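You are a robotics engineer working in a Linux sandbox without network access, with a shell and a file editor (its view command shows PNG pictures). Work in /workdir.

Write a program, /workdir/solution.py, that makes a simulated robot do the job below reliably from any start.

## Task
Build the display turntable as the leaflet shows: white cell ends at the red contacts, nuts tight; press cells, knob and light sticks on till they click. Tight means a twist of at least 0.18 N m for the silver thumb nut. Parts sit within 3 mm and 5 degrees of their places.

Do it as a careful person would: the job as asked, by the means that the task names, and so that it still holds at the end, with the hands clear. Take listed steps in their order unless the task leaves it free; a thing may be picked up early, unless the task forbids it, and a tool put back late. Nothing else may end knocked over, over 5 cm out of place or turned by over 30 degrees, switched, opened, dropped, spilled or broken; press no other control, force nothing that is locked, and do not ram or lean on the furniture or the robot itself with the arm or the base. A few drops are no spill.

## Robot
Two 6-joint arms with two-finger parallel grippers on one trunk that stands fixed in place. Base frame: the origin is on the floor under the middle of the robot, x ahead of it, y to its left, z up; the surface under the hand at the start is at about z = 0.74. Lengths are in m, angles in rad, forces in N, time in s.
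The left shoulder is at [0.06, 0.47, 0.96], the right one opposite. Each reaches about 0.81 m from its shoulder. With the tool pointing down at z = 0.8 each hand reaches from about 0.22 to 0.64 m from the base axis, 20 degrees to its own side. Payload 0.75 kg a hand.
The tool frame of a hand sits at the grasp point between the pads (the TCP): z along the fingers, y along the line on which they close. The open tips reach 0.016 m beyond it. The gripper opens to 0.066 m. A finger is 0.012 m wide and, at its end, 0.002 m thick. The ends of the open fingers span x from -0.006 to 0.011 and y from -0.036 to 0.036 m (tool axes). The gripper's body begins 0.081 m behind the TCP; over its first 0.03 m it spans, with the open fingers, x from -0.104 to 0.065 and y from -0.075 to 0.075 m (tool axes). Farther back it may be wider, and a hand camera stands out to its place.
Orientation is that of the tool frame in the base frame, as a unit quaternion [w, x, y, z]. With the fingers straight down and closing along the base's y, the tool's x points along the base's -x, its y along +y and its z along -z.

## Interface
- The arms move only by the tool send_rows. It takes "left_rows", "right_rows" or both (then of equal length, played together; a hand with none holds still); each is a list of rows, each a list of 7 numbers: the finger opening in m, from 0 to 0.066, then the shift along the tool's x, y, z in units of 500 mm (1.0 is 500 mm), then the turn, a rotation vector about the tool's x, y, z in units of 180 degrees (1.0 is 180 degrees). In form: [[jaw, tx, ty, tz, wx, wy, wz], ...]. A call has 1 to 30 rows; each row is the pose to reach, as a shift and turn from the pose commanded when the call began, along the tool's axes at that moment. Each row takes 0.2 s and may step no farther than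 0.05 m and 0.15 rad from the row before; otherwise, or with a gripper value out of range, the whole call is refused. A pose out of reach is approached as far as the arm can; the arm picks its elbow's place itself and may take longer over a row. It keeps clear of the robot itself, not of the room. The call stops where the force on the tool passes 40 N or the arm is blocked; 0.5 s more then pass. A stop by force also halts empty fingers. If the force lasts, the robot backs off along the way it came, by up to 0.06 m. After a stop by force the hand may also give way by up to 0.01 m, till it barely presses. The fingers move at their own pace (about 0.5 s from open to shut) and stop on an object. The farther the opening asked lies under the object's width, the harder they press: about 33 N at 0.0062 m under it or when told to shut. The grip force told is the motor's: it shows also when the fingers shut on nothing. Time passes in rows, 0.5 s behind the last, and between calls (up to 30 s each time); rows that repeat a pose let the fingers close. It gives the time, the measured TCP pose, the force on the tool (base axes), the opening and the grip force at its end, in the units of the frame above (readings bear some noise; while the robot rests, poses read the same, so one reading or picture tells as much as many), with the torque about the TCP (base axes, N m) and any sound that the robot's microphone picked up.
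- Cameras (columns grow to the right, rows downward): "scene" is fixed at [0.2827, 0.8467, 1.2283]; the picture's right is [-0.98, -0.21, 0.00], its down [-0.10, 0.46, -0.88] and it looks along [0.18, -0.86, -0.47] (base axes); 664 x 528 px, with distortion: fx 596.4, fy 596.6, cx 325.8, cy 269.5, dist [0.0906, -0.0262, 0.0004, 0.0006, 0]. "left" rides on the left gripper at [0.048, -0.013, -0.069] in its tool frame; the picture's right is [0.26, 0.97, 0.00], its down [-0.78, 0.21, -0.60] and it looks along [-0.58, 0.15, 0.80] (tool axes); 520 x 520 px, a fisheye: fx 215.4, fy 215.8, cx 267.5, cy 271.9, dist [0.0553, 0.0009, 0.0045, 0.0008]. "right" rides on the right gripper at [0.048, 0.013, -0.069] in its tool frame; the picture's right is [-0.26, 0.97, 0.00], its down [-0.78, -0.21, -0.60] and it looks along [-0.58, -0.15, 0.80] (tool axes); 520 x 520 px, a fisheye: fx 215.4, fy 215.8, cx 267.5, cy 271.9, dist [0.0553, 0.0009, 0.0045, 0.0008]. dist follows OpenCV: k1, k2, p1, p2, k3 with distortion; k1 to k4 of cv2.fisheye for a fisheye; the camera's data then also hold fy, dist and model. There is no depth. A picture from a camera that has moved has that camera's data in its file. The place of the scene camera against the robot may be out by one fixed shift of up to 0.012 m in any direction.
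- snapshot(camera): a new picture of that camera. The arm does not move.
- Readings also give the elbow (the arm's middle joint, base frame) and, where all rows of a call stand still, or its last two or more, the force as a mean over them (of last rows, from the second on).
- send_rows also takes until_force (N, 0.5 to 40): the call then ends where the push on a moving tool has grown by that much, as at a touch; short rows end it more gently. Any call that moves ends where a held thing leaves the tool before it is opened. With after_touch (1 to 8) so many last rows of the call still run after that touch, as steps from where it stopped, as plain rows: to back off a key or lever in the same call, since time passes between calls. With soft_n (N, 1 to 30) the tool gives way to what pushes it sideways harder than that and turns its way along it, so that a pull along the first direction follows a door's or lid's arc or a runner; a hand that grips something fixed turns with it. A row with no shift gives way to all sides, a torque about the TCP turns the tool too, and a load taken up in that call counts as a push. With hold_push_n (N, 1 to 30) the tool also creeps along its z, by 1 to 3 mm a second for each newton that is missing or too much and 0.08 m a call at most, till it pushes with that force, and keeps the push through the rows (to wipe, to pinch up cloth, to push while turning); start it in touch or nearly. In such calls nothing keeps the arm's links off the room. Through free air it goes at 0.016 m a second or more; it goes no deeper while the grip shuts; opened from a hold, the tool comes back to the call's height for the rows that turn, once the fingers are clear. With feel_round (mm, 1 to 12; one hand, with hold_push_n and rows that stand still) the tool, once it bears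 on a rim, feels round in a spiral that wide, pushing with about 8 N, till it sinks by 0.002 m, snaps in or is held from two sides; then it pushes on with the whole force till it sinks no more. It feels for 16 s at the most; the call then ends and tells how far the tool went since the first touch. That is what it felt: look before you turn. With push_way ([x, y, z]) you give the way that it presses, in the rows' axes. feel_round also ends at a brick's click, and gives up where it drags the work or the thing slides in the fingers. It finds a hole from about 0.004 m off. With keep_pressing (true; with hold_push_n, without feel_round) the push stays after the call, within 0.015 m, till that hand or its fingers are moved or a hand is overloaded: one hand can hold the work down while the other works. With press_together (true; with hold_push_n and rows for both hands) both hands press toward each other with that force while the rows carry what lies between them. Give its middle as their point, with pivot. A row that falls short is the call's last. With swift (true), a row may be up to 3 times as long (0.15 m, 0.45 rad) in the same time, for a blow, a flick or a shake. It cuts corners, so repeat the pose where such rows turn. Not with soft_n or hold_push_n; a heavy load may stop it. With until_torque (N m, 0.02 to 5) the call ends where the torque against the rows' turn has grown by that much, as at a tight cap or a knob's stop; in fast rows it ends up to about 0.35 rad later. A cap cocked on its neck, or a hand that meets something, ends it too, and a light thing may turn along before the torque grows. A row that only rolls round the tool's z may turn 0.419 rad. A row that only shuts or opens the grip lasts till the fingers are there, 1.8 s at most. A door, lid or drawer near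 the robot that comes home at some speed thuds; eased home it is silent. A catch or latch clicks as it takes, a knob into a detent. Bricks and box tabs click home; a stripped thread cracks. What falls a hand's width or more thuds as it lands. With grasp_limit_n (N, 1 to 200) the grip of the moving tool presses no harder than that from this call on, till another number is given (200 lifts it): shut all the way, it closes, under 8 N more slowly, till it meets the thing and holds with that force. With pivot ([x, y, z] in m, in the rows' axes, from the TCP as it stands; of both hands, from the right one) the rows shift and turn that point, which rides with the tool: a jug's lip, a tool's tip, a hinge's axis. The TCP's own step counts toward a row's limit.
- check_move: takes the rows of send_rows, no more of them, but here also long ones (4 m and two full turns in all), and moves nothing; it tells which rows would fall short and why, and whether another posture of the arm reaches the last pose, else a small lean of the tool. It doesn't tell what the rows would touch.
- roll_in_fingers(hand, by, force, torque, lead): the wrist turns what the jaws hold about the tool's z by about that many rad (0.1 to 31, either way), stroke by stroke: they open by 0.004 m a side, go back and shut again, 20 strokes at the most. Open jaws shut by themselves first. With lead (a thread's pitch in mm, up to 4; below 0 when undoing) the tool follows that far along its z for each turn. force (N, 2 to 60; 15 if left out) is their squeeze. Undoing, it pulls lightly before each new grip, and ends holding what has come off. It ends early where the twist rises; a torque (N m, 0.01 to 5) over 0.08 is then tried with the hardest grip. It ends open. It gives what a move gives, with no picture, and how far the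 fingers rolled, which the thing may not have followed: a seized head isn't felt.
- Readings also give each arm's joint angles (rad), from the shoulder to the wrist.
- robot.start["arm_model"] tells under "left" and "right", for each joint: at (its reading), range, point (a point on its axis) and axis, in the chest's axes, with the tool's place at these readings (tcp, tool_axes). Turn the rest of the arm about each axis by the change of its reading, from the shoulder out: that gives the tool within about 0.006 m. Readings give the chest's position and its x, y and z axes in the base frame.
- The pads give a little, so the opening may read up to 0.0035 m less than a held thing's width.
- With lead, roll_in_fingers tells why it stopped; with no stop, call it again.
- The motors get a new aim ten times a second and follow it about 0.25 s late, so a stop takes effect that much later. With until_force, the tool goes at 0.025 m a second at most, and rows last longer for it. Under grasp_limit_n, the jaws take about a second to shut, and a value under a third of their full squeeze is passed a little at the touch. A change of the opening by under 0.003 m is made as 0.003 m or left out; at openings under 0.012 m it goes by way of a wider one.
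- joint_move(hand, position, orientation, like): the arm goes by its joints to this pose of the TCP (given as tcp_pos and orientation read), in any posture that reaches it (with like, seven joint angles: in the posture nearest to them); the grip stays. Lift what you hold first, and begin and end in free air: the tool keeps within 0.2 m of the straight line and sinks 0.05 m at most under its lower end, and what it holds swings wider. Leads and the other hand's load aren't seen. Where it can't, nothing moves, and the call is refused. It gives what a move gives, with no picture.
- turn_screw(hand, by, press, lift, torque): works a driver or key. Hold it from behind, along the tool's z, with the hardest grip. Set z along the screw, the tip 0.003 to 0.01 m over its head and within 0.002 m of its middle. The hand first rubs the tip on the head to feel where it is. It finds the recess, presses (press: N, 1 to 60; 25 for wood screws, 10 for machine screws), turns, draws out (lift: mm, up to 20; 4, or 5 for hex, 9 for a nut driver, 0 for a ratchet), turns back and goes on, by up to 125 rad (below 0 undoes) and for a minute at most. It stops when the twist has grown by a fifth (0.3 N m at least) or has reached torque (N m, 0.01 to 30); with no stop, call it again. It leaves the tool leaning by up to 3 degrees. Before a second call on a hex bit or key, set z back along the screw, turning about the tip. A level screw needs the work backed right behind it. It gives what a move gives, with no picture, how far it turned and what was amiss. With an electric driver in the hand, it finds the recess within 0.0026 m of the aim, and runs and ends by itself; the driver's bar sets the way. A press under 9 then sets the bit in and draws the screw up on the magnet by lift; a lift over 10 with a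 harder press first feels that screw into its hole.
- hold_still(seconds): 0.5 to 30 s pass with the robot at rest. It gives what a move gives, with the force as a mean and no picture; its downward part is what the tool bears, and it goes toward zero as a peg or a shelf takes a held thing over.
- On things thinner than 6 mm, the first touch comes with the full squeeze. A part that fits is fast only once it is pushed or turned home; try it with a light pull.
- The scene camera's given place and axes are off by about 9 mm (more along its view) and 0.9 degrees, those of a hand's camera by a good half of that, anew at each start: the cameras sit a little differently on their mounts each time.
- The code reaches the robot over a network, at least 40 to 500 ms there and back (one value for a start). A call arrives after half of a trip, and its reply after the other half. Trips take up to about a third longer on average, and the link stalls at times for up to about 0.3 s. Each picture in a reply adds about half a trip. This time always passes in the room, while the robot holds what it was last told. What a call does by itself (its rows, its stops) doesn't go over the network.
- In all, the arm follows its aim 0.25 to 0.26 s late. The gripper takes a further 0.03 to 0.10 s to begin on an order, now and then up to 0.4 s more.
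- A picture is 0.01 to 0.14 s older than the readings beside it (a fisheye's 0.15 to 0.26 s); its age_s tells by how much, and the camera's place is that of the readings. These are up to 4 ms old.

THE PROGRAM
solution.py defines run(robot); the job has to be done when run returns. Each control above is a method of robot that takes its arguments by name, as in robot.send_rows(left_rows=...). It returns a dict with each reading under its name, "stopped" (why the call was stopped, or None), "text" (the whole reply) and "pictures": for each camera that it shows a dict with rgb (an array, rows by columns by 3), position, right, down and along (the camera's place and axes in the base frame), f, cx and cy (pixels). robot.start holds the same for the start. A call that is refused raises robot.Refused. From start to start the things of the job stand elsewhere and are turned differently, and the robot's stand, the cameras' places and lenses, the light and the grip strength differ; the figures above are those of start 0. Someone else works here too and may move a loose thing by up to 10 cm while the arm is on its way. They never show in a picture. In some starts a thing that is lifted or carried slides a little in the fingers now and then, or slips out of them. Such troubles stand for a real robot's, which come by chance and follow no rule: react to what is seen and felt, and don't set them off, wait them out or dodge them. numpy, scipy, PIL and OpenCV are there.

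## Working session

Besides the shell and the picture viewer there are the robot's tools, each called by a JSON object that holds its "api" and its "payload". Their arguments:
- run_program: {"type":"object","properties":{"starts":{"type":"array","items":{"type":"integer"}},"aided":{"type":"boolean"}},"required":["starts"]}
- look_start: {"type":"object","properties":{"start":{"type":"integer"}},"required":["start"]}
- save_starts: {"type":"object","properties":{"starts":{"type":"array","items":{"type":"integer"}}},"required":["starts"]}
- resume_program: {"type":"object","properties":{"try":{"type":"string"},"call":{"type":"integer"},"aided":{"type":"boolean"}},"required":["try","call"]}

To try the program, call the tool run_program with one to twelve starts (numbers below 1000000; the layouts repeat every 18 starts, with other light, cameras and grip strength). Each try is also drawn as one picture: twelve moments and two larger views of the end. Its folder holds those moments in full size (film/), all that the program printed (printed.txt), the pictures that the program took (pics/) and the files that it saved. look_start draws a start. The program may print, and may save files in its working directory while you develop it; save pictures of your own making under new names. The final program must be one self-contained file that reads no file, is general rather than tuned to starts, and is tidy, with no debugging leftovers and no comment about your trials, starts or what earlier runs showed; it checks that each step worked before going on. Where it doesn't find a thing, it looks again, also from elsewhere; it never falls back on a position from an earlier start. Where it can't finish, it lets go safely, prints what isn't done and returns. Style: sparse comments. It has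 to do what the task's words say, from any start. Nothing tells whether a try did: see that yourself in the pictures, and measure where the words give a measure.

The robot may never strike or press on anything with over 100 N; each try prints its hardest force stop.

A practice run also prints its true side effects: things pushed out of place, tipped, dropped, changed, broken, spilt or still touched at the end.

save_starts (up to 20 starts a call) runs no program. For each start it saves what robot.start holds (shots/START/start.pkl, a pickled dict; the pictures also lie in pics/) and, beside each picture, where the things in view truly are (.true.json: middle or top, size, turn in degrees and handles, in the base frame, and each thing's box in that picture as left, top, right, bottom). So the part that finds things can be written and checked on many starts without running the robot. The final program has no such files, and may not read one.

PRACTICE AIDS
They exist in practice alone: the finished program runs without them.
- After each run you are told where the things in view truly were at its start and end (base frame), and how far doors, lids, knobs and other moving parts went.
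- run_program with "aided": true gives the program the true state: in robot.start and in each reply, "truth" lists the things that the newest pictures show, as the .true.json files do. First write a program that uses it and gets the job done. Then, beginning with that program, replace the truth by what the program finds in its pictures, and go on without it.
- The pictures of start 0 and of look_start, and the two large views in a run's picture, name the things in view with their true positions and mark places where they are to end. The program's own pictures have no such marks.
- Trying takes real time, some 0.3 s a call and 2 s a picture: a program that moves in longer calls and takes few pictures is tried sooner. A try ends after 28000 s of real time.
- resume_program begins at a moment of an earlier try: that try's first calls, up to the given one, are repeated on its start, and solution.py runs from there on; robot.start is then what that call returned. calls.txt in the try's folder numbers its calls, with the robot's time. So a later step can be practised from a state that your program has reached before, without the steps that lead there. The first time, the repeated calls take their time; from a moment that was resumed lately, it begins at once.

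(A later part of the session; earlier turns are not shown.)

{"api": "resume_program", "payload": {"try": "037_start0", "call": 530, "aided": true}}

```text
start 0: the program ran to its end; ended at 1596 s after 453 calls; force stops 0; side effects: none; picture: runs/038_start0/film.png
truly, at the start (base frame, m): turntable base middle [0.47, 0.033, 0.77], turned -87.0 degrees; gear motor middle [0.435, -0.25, 0.757], turned 0.0 degrees; green gear middle [0.51, -0.172, 0.754], turned -90.0 degrees; blue gear middle [0.435, -0.172, 0.754], turned -90.0 degrees; orange gear middle [0.593, -0.172, 0.768], turned -90.0 degrees; plywood deck middle [0.516, 0.316, 0.763], turned -92.0 degrees; red wheel middle [0.354, 0.411, 0.751], turned -92.0 degrees; red wheel middle [0.352, 0.351, 0.751], turned -92.0 degrees; red wheel middle [0.35, 0.291, 0.751], turned -92.0 degrees; red wheel middle [0.348, 0.231, 0.751], turned -92.0 degrees; round platter middle [0.562, -0.329, 0.767], turned 91.0 degrees; green backdrop middle [0.634, 0.313, 0.794], turned -92.0 degrees; round cell middle [0.354, -0.205, 0.757], turned -90.0 degrees; round cell middle [0.354, -0.305, 0.757], turned -90.0 degrees; silver thumb nut middle [0.398, 0.41, 0.752], turned -92.0 degrees; silver thumb nut middle [0.397, 0.35, 0.752], turned -92.0 degrees
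truly, at the end (base frame, m): turntable base middle [0.37, 0.049, 0.77], turned -97.0 degrees; gear motor middle [0.357, -0.017, 0.759], turned -7.0 degrees; plywood deck middle [0.37, 0.048, 0.794], turned -97.0 degrees; round platter middle [0.37, 0.05, 0.817], turned 129.0 degrees; green backdrop middle [0.438, 0.041, 0.841], turned -97.0 degrees; round cell middle [0.356, 0.119, 0.763], turned -98.0 degrees; round cell middle [0.399, 0.114, 0.763], turned -97.0 degrees; silver thumb nut middle [0.448, 0.131, 0.799], turned -128.0 degrees; silver thumb nut middle [0.313, 0.147, 0.799], turned -150.0 degrees; silver thumb nut middle [0.291, -0.032, 0.799], turned -153.0 degrees; silver thumb nut middle [0.426, -0.048, 0.799], turned 126.0 degrees; speed knob middle [0.296, 0.017, 0.803], turned -37.0 degrees; light stick middle [0.359, -0.038, 0.825], turned -131.0 degrees; light stick middle [0.382, 0.135, 0.825], turned -126.0 degrees; deck tray middle [0.486, 0.317, 0.753], turned -92.0 degrees; gear tray middle [0.475, -0.255, 0.747], turned -90.0 degrees
in hand 0.707 86 [1.9 -0.1 -1.0] [0.0 2.2 -0.1]
904@1484   base True 0.508 111 [0.1 -0.2 0.1]
906@1487   peck [-1.0 -0.6 12.2] [1.3 -0.2 9.3] [-0.2 -0.8 8.9]
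907@1488     rub [1.3 -0.1 9.2] [1.9 -1.8 9.3]
908@1489     rub [2.5 -0.1 9.2] [-0.6 0.6 7.0]
909@1490     rub [2.7 -0.0 9.2] [1.5 -1.4 7.3]
910@1491     rub [2.6 0.1 9.2] [1.1 -1.7 7.4]
911@1492     rub [2.6 0.1 9.2] [1.5 -2.5 6.5]
912@1493     rub [2.6 0.1 9.2] [1.6 -2.8 7.3]
913@1494     rub [2.6 0.1 9.2] [0.5 -1.2 6.8]
914@1495     rub [2.6 0.0 9.2] [1.6 -1.8 6.6]
915@1496     rub [2.6 0.1 9.2] [4.7 -4.1 6.7]
918@1498   in hand 0.673 89 [0.3 0.1 -0.1] [-0.1 0.5 0.1]
918@1498   base True 0.478 126 [-0.1 -0.0 0.2]
921@1503   peck [-2.1 1.8 10.7] [-1.1 1.5 6.0] [-2.0 1.4 9.2]
== checkpoint 921 t=1503 entered
922@1504   down [1.2 0.4 4.1] [-3.1 3.0 10.9]
923@1505   sink [1.2 0.4 3.8] [-0.2 -0.4 11.1]
924@1506   sink [1.1 0.6 3.6] [1.4 -2.6 11.6]
925@1508   sink [1.1 0.5 3.1] [0.3 -0.2 13.4]
   #926 send_rows: heard: snap
926@1509   push [0.8 1.3 0.4] [2.8 -2.4 8.2]
932@1515   check True 0.654 108 [-0.6 -1.7 -0.2] [-3.5 0.7 -0.0]
== checkpoint 932 t=1515 done 17
935@1521 pick light stick 0.861 98 [0.3 -1.1 -1.1] [-0.3 -0.2 -0.0] lean 8.01
937@1525   gripped [-1.0 -0.2 -2.8] 14.5
941@1534   in hand 0.648 71 [0.6 0.2 -0.1] [-0.5 -0.1 0.1]
941@1534   base True 0.638 197 [-1.7 0.5 -0.5]
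944@1538   peck [-0.2 1.3 8.9] [0.5 1.9 8.0] [-1.6 4.6 8.0]
945@1540     rub [0.4 1.9 8.0] [3.5 -5.5 8.5]
946@1541     rub [1.8 1.4 7.7] [2.9 -3.6 9.9]
947@1542     rub [0.1 0.8 7.0] [-0.8 -0.4 4.0]
948@1543     rub [-1.5 0.4 5.7] [0.4 -1.6 5.3]
== checkpoint 948 t=1543 entered
949@1544   down [-0.5 1.8 3.0] [4.0 -5.3 10.1]
950@1545   sink [-0.7 2.2 3.0] [3.9 -5.8 9.8]
951@1547   sink [-1.0 2.4 2.8] [3.5 -4.9 12.4]
952@1548   sink [-1.0 2.4 2.5] [2.9 -5.2 13.3]
953@1549   push [-1.1 2.8 2.4] [4.4 -6.6 13.4]
   #954 send_rows: heard: snap
954@1550   push [-1.3 4.1 -1.2] [4.1 -6.5 14.8]
960@1557   check True 0.48 97 [0.4 -0.5 -4.0] [-1.0 -1.1 0.0]
== checkpoint 960 t=1557 done 18
963@1564 pick backdrop 0.746 96 [-2.2 2.0 0.1] [-0.5 0.1 -0.1] lean 12
968@1572   gripped [1.2 2.5 3.3] 2.7
972@1579   in hand 0.855 34 [-2.0 -0.1 1.1] [-0.2 0.7 -0.6]
972@1579   base True 0.63 180 [0.5 -1.8 0.0]
975@1583   peck [-0.5 0.2 11.4] [-1.2 0.3 4.8] [-3.4 4.0 0.5]
== checkpoint 975 t=1583 entered
976@1585   down [-0.5 1.0 -0.2] [-0.5 -0.1 2.4]
982@1591   check False 0.497 91 [-1.2 -7.4 -1.6] [0.9 -4.9 -3.0]
== checkpoint 982 t=1591 done 19
```

```bash
cd /workdir && grep -v checkpoint runs/038_start0/printed.txt | head -150 | cut -c1-120
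```

```text
533@886 pick thumb nut 0.794 45 [-2.9 1.9 0.2] [-0.2 -0.3 0.0] lean 0.00893
536@891   gripped [-0.0 -0.6 -0.7] 23.1
540@898   in hand 0.619 34 [-0.7 -0.2 0.5] [0.1 1.1 0.0]
540@898   base True 0.787 374 [-1.0 2.1 -0.2]
543@902   peck [-1.7 -0.1 12.7] [-3.0 -0.4 7.8] [-4.4 6.8 4.6]
544@904     rub [-2.9 -0.3 7.7] [-0.5 2.6 6.3]
545@905     rub [-1.5 -0.1 5.3] [0.2 -0.9 8.3]
602@1013   tight 0.0109 0.07 [8.0 13.0 21.0 28.0 37.0]
608@1020   check True 0.832 45 [-0.3 -0.2 -0.9] [0.6 1.1 0.0]
611@1026 pick thumb nut 0.821 45 [-3.5 1.9 0.2] [-0.1 -0.2 0.0] lean 0.00629
615@1031   gripped [1.1 -0.6 -0.6] 23.1
619@1037   in hand 0.778 34 [-1.0 -0.2 0.1] [0.1 1.0 0.0]
619@1037   base True 0.8 498 [0.1 -0.3 0.0]
628@1055 pick thumb nut 0.976 45 [-1.8 -5.9 -0.9] [-0.1 0.0 -0.0] lean 0.362
632@1061   gripped [-0.4 -0.8 -2.3] 24.8
636@1067   in hand 0.555 38 [0.3 -0.1 -0.4] [-0.1 -0.8 0.0]
636@1067   base True 0.808 227 [1.0 -2.6 0.2]
639@1072   peck [-3.7 0.1 11.2] [-4.5 0.0 6.8] [-8.2 -8.3 5.4]
640@1073     rub [-3.8 0.0 6.7] [-3.6 -2.0 6.1]
641@1074     rub [-2.5 -0.0 6.7] [-1.1 -1.8 7.6]
642@1075     rub [-1.8 0.0 6.7] [-8.9 -9.3 8.4]
643@1076     rub [-1.6 -0.0 6.7] [-8.0 -7.7 8.3]
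644@1077     rub [-0.8 -0.2 6.8] [-2.7 -3.7 8.9]
645@1078     rub [0.9 0.8 4.1] [-3.5 -5.0 6.0]
715@1201   tight -0.21 0.07 [23.0 24.0 28.0 31.0 32.0]
721@1207   check True 0.878 43 [-1.5 -0.9 1.6] [1.2 -1.2 0.0]
725@1220 pick wheel 0.955 44 [-2.2 3.0 -0.3] [-0.0 0.1 -0.0] lean 2
730@1227   gripped [0.6 0.6 -0.3] 14.7
734@1234   in hand 0.582 22 [-0.5 -0.1 0.8] [0.1 -0.3 -0.2]
734@1234   base True 0.701 473 [-0.7 2.0 -0.2]
737@1238   peck [-3.2 -1.0 6.2] [-1.0 -0.6 0.4] [1.0 0.3 2.8]
743@1245   check True 1 24 [-0.1 -0.2 -0.3] [-0.0 -1.0 -0.3]
746@1254 pick wheel 0.997 49 [-1.6 2.5 -0.1] [0.0 0.2 -1.0] lean 2
748@1257   gripped [-0.4 -0.5 -1.0] 14.7
752@1264   in hand 0.802 24 [-0.4 -0.0 1.5] [-0.1 -0.3 0.0]
752@1264   base True 0.806 387 [-0.1 -0.3 0.0]
755@1269   peck [-0.2 -0.3 9.3] [-0.8 1.1 2.1] [0.9 0.6 2.5]
756@1270     rub [-1.1 -0.1 -0.8] [0.0 -1.3 2.4]
762@1276   check True 0.733 29 [0.3 -0.8 1.9] [-1.8 -0.0 -0.0]
765@1282 pick wheel 0.979 47 [-2.5 3.3 -0.2] [-0.0 0.2 -0.2] lean 2
769@1289   gripped [0.7 0.5 -0.2] 14.7
773@1296   in hand 0.715 22 [-0.5 -0.0 1.2] [0.0 -0.2 -0.1]
773@1296   base True 0.765 387 [0.6 0.6 0.3]
776@1301   peck [-2.8 0.1 6.0] [-0.4 -0.0 0.9] [-3.9 5.3 0.6]
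782@1307   check True 0.855 28 [-0.3 0.6 0.1] [-0.0 -0.2 -1.0]
785@1314 pick wheel 0.932 44 [-1.5 3.0 -0.2] [-0.0 -0.1 0.6] lean 2
790@1321   gripped [2.9 0.2 -0.5] 14.7
795@1333   in hand 0.804 24 [0.3 -0.2 0.5] [0.1 -0.0 -0.0]
795@1333   base True 0.754 400 [-1.0 1.3 0.0]
797@1336   peck [-1.1 -0.6 7.5] [-0.4 -0.2 -0.5] [-3.8 4.7 2.8]
803@1343   check True 0.813 31 [0.6 -0.5 1.2] [-0.8 0.0 0.1]
807@1351 pick knob 0.626 50 [-1.1 0.6 -0.8] [-0.1 -0.3 0.0] lean 0.0106
809@1355   gripped [-0.5 -0.9 -0.0] 18.5
813@1362   in hand 0.765 22 [0.2 0.3 0.6] [-0.5 0.6 -0.0]
813@1362   base True 0.71 268 [0.2 -3.0 -0.1]
815@1365   peck [-1.0 0.5 13.5] [-0.6 -0.5 6.0] [-1.3 -2.6 0.8]
816@1367   down [0.5 0.1 1.6] [1.0 3.3 9.2]
817@1368   sink [0.4 0.1 1.6] [-2.0 -2.1 8.6]
818@1369   sink [0.3 -0.1 1.7] [-2.2 -4.0 9.8]
819@1370   sink [0.4 0.0 1.5] [1.4 4.4 14.9]
820@1371   push [0.5 0.0 1.5] [-1.1 -0.4 14.2]
   #821 send_rows: heard: snap
821@1372   push [0.2 -0.2 0.3] [0.5 0.5 17.2]
827@1379   check True 0.853 51 [-0.1 -0.1 0.1] [0.1 -0.2 0.0]
830@1386 pick platter 0.844 124 [-1.3 1.4 -0.4] [0.2 -0.4 0.0] lean 8.57
835@1393   gripped [1.8 1.3 -1.3] 41.8
839@1401   in hand 0.49 101 [0.4 0.5 0.6] [-0.8 -0.5 0.2]
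839@1401   base True 0.674 141 [0.2 0.9 0.2]
842@1406   peck [-1.3 -1.2 9.8] [0.6 -0.9 1.3] [-0.2 -1.8 0.9]
843@1407   sink [0.9 0.8 0.1] [2.0 3.3 7.8]
849@1413   check True 0.834 122 [-1.1 -0.1 0.8] [0.8 0.8 0.0]
853@1425 pick light stick 0.844 105 [-2.1 -1.6 -0.9] [-0.4 0.0 -0.0] lean 16
857@1431   gripped [1.8 -1.2 3.8] 14.5
861@1438   in hand 0.668 80 [-1.5 1.0 -1.3] [-1.3 -0.7 0.3]
861@1438   base True 0.555 117 [0.6 0.9 -0.6]
863@1442   peck [-0.5 -0.4 12.6] [1.3 -0.4 8.5] [-1.9 1.4 9.3]
864@1443     rub [1.4 -0.4 8.5] [-1.1 1.2 8.7]
865@1444     rub [3.3 -0.0 8.8] [0.0 0.3 8.2]
866@1445     rub [3.5 -0.0 8.7] [3.7 -3.7 6.3]
867@1446     rub [3.5 -0.0 8.8] [3.2 -4.2 7.4]
868@1447     rub [3.4 0.0 8.8] [2.8 -3.5 5.5]
869@1448     rub [3.3 -0.0 8.8] [2.8 -3.9 5.8]
870@1449     rub [3.3 0.0 8.8] [3.5 -3.7 6.2]
871@1450     rub [3.1 0.0 8.8] [3.2 -4.2 6.3]
872@1451     rub [3.1 0.0 8.8] [3.6 -3.4 5.2]
875@1453   in hand 0.632 80 [2.2 -0.8 -1.2] [0.6 2.3 -0.3]
875@1453   base True 0.524 111 [0.1 -0.4 0.0]
877@1456   peck [-0.0 1.1 14.1] [2.0 1.9 8.8] [-0.2 1.4 9.2]
878@1458     rub [2.2 1.9 8.7] [1.9 -2.4 9.0]
879@1459     rub [2.1 2.0 8.7] [3.3 -1.4 4.6]
880@1460     rub [2.0 1.9 8.8] [4.6 -3.5 6.6]
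881@1461     rub [2.0 2.0 8.8] [4.4 -2.4 6.9]
882@1462     rub [1.7 1.7 8.7] [3.4 -0.8 6.8]
883@1463     rub [1.2 1.7 8.7] [4.8 -3.5 6.1]
884@1464     rub [1.2 1.7 8.7] [4.9 -2.6 6.4]
885@1465     rub [1.1 1.7 8.7] [4.4 -2.1 5.9]
886@1466     rub [1.0 1.7 8.7] [4.2 -3.0 6.3]
889@1468   in hand 0.591 82 [2.0 -0.2 -1.1] [0.1 2.1 -0.1]
889@1468   base True 0.502 111 [-0.2 0.6 -0.0]
892@1472   peck [-0.7 -0.9 10.2] [-0.0 -0.8 9.3] [-2.6 1.8 10.0]
893@1473     rub [-0.0 -0.8 9.3] [2.0 -2.5 8.8]
894@1474     rub [1.3 -0.7 9.3] [0.3 -0.7 7.4]
895@1475     rub [2.1 -0.8 9.1] [0.5 0.0 6.6]
896@1476     rub [2.2 -0.7 9.1] [2.7 -3.4 6.6]
897@1477     rub [1.6 -0.5 9.1] [1.4 -2.4 5.3]
898@1478     rub [1.6 -0.6 9.1] [2.0 -2.0 6.3]
899@1479     rub [1.6 -0.5 9.1] [2.6 -2.7 7.4]
900@1480     rub [1.6 -0.5 9.1] [2.0 -2.6 8.0]
901@1481     rub [1.4 -0.6 9.2] [1.1 -2.2 7.8]
904@1484   in hand 0.707 86 [1.9 -0.1 -1.0] [0.0 2.2 -0.1]
904@1484   base True 0.508 111 [0.1 -0.2 0.1]
906@1487   peck [-1.0 -0.6 12.2] [1.3 -0.2 9.3] [-0.2 -0.8 8.9]
907@1488     rub [1.3 -0.1 9.2] [1.9 -1.8 9.3]
908@1489     rub [2.5 -0.1 9.2] [-0.6 0.6 7.0]
909@1490     rub [2.7 -0.0 9.2] [1.5 -1.4 7.3]
910@1491     rub [2.6 0.1 9.2] [1.1 -1.7 7.4]
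911@1492     rub [2.6 0.1 9.2] [1.5 -2.5 6.5]
912@1493     rub [2.6 0.1 9.2] [1.6 -2.8 7.3]
913@1494     rub [2.6 0.1 9.2] [0.5 -1.2 6.8]
914@1495     rub [2.6 0.0 9.2] [1.6 -1.8 6.6]
915@1496     rub [2.6 0.1 9.2] [4.7 -4.1 6.7]
918@1498   in hand 0.673 89 [0.3 0.1 -0.1] [-0.1 0.5 0.1]
918@1498   base True 0.478 126 [-0.1 -0.0 0.2]
921@1503   peck [-2.1 1.8 10.7] [-1.1 1.5 6.0] [-2.0 1.4 9.2]
922@1504   down [1.2 0.4 4.1] [-3.1 3.0 10.9]
923@1505   sink [1.2 0.4 3.8] [-0.2 -0.4 11.1]
924@1506   sink [1.1 0.6 3.6] [1.4 -2.6 11.6]
925@1508   sink [1.1 0.5 3.1] [0.3 -0.2 13.4]
   #926 send_rows: heard: snap
926@1509   push [0.8 1.3 0.4] [2.8 -2.4 8.2]
932@1515   check True 0.654 108 [-0.6 -1.7 -0.2] [-3.5 0.7 -0.0]
935@1521 pick light stick 0.861 98 [0.3 -1.1 -1.1] [-0.3 -0.2 -0.0] lean 8.01
937@1525   gripped [-1.0 -0.2 -2.8] 14.5
941@1534   in hand 0.648 71 [0.6 0.2 -0.1] [-0.5 -0.1 0.1]
941@1534   base True 0.638 197 [-1.7 0.5 -0.5]
944@1538   peck [-0.2 1.3 8.9] [0.5 1.9 8.0] [-1.6 4.6 8.0]
945@1540     rub [0.4 1.9 8.0] [3.5 -5.5 8.5]
946@1541     rub [1.8 1.4 7.7] [2.9 -3.6 9.9]
947@1542     rub [0.1 0.8 7.0] [-0.8 -0.4 4.0]
948@1543     rub [-1.5 0.4 5.7] [0.4 -1.6 5.3]
949@1544   down [-0.5 1.8 3.0] [4.0 -5.3 10.1]
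950@1545   sink [-0.7 2.2 3.0] [3.9 -5.8 9.8]
951@1547   sink [-1.0 2.4 2.8] [3.5 -4.9 12.4]
952@1548   sink [-1.0 2.4 2.5] [2.9 -5.2 13.3]
953@1549   push [-1.1 2.8 2.4] [4.4 -6.6 13.4]
   #954 send_rows: heard: snap
954@1550   push [-1.3 4.1 -1.2] [4.1 -6.5 14.8]
960@1557   check True 0.48 97 [0.4 -0.5 -4.0] [-1.0 -1.1 0.0]
963@1564 pick backdrop 0.746 96 [-2.2 2.0 0.1] [-0.5 0.1 -0.1] lean 12
968@1572   gripped [1.2 2.5 3.3] 2.7
```

View /workdir/runs/038_start0/film.png

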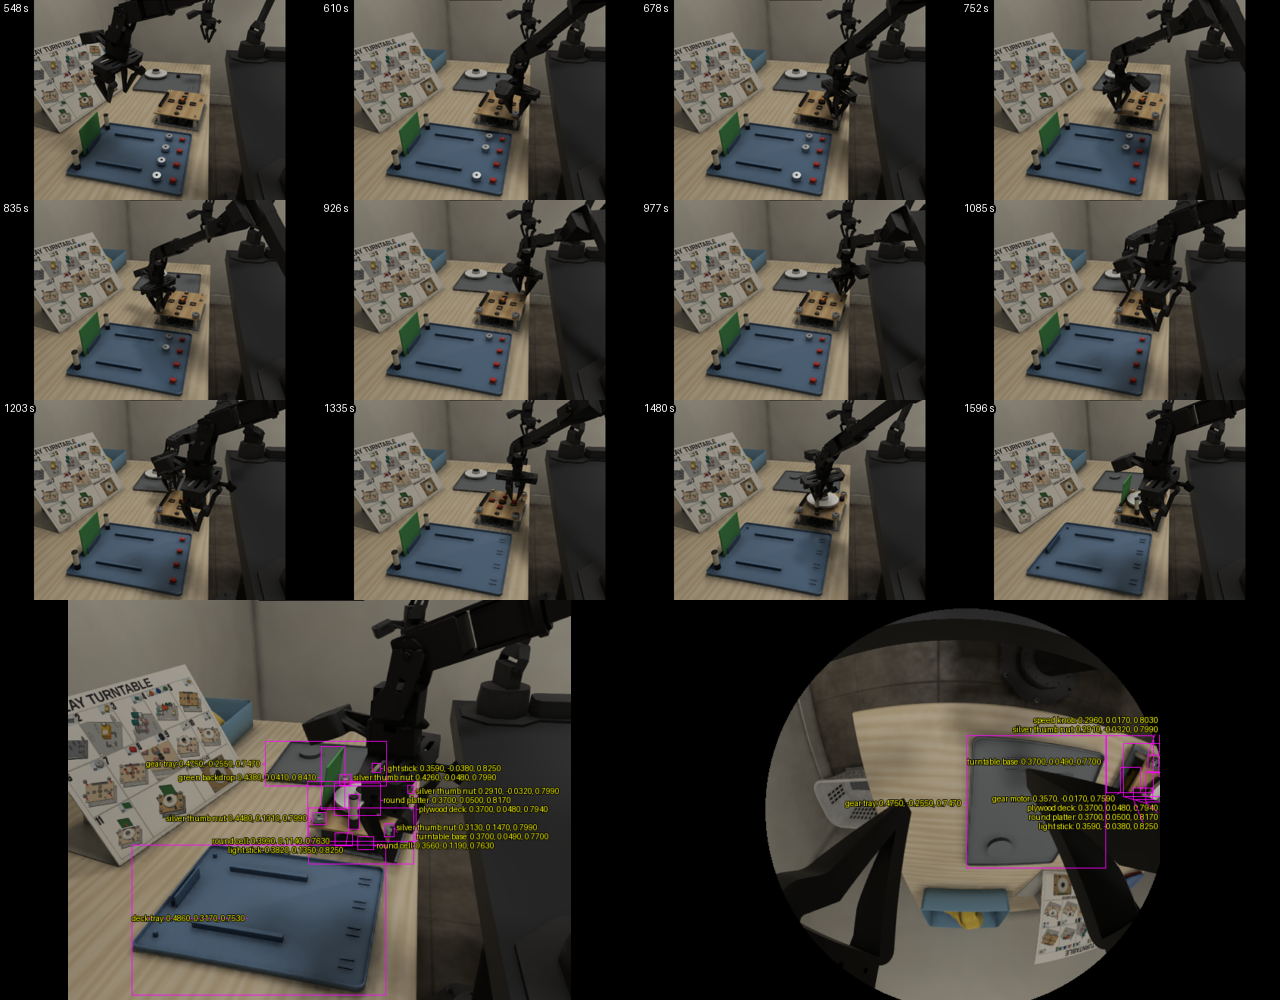

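```bash
cd /workdir && ls && wc -l src/*.py dev/*.py
```

```text
dev
pics
runs
shots
solution.py
src
start0
    85 src/a_geom.py
   150 src/b_models.py
   186 src/c_vision.py
    44 src/d_hand.py
    40 src/e_kin.py
   198 src/f_arm.py
    60 src/g_hand.py
   122 src/g_spot.py
   112 src/h_parts.py
    54 src/i_rig.py
   175 src/j_bench.py
   107 src/k_haul.py
   231 src/l_build.py
    26 dev/arm0.py
    30 dev/ba.py
    19 dev/ba_base.py
    22 dev/ba_deck.py
    33 dev/ba_parts.py
    19 dev/cam.py
    25 dev/ds.py
    13 dev/dz.py
    18 dev/env.py
    61 dev/finger_fit.py
   175 dev/hooks.py
    24 dev/ident.py
    18 dev/j_old.py
    23 dev/kin.py
    28 dev/kit0.py
    40 dev/lib0.py
    24 dev/lv.py
    13 dev/mont.py
    21 dev/ortho.py
    15 dev/parts0.py
    16 dev/plot.py
     6 dev/pm.py
    20 dev/t1.py
    23 dev/t2.py
    19 dev/t3.py
    15 dev/t4.py
    22 dev/t5.py
    23 dev/t6.py
    10 dev/truths.py
    41 dev/x1.py
    16 dev/x2.py
     5 dev/x3.py
    15 dev/x4.py
    14 dev/x5.py
    14 dev/x6.py
     6 dev/x7.py
  2476 total
```

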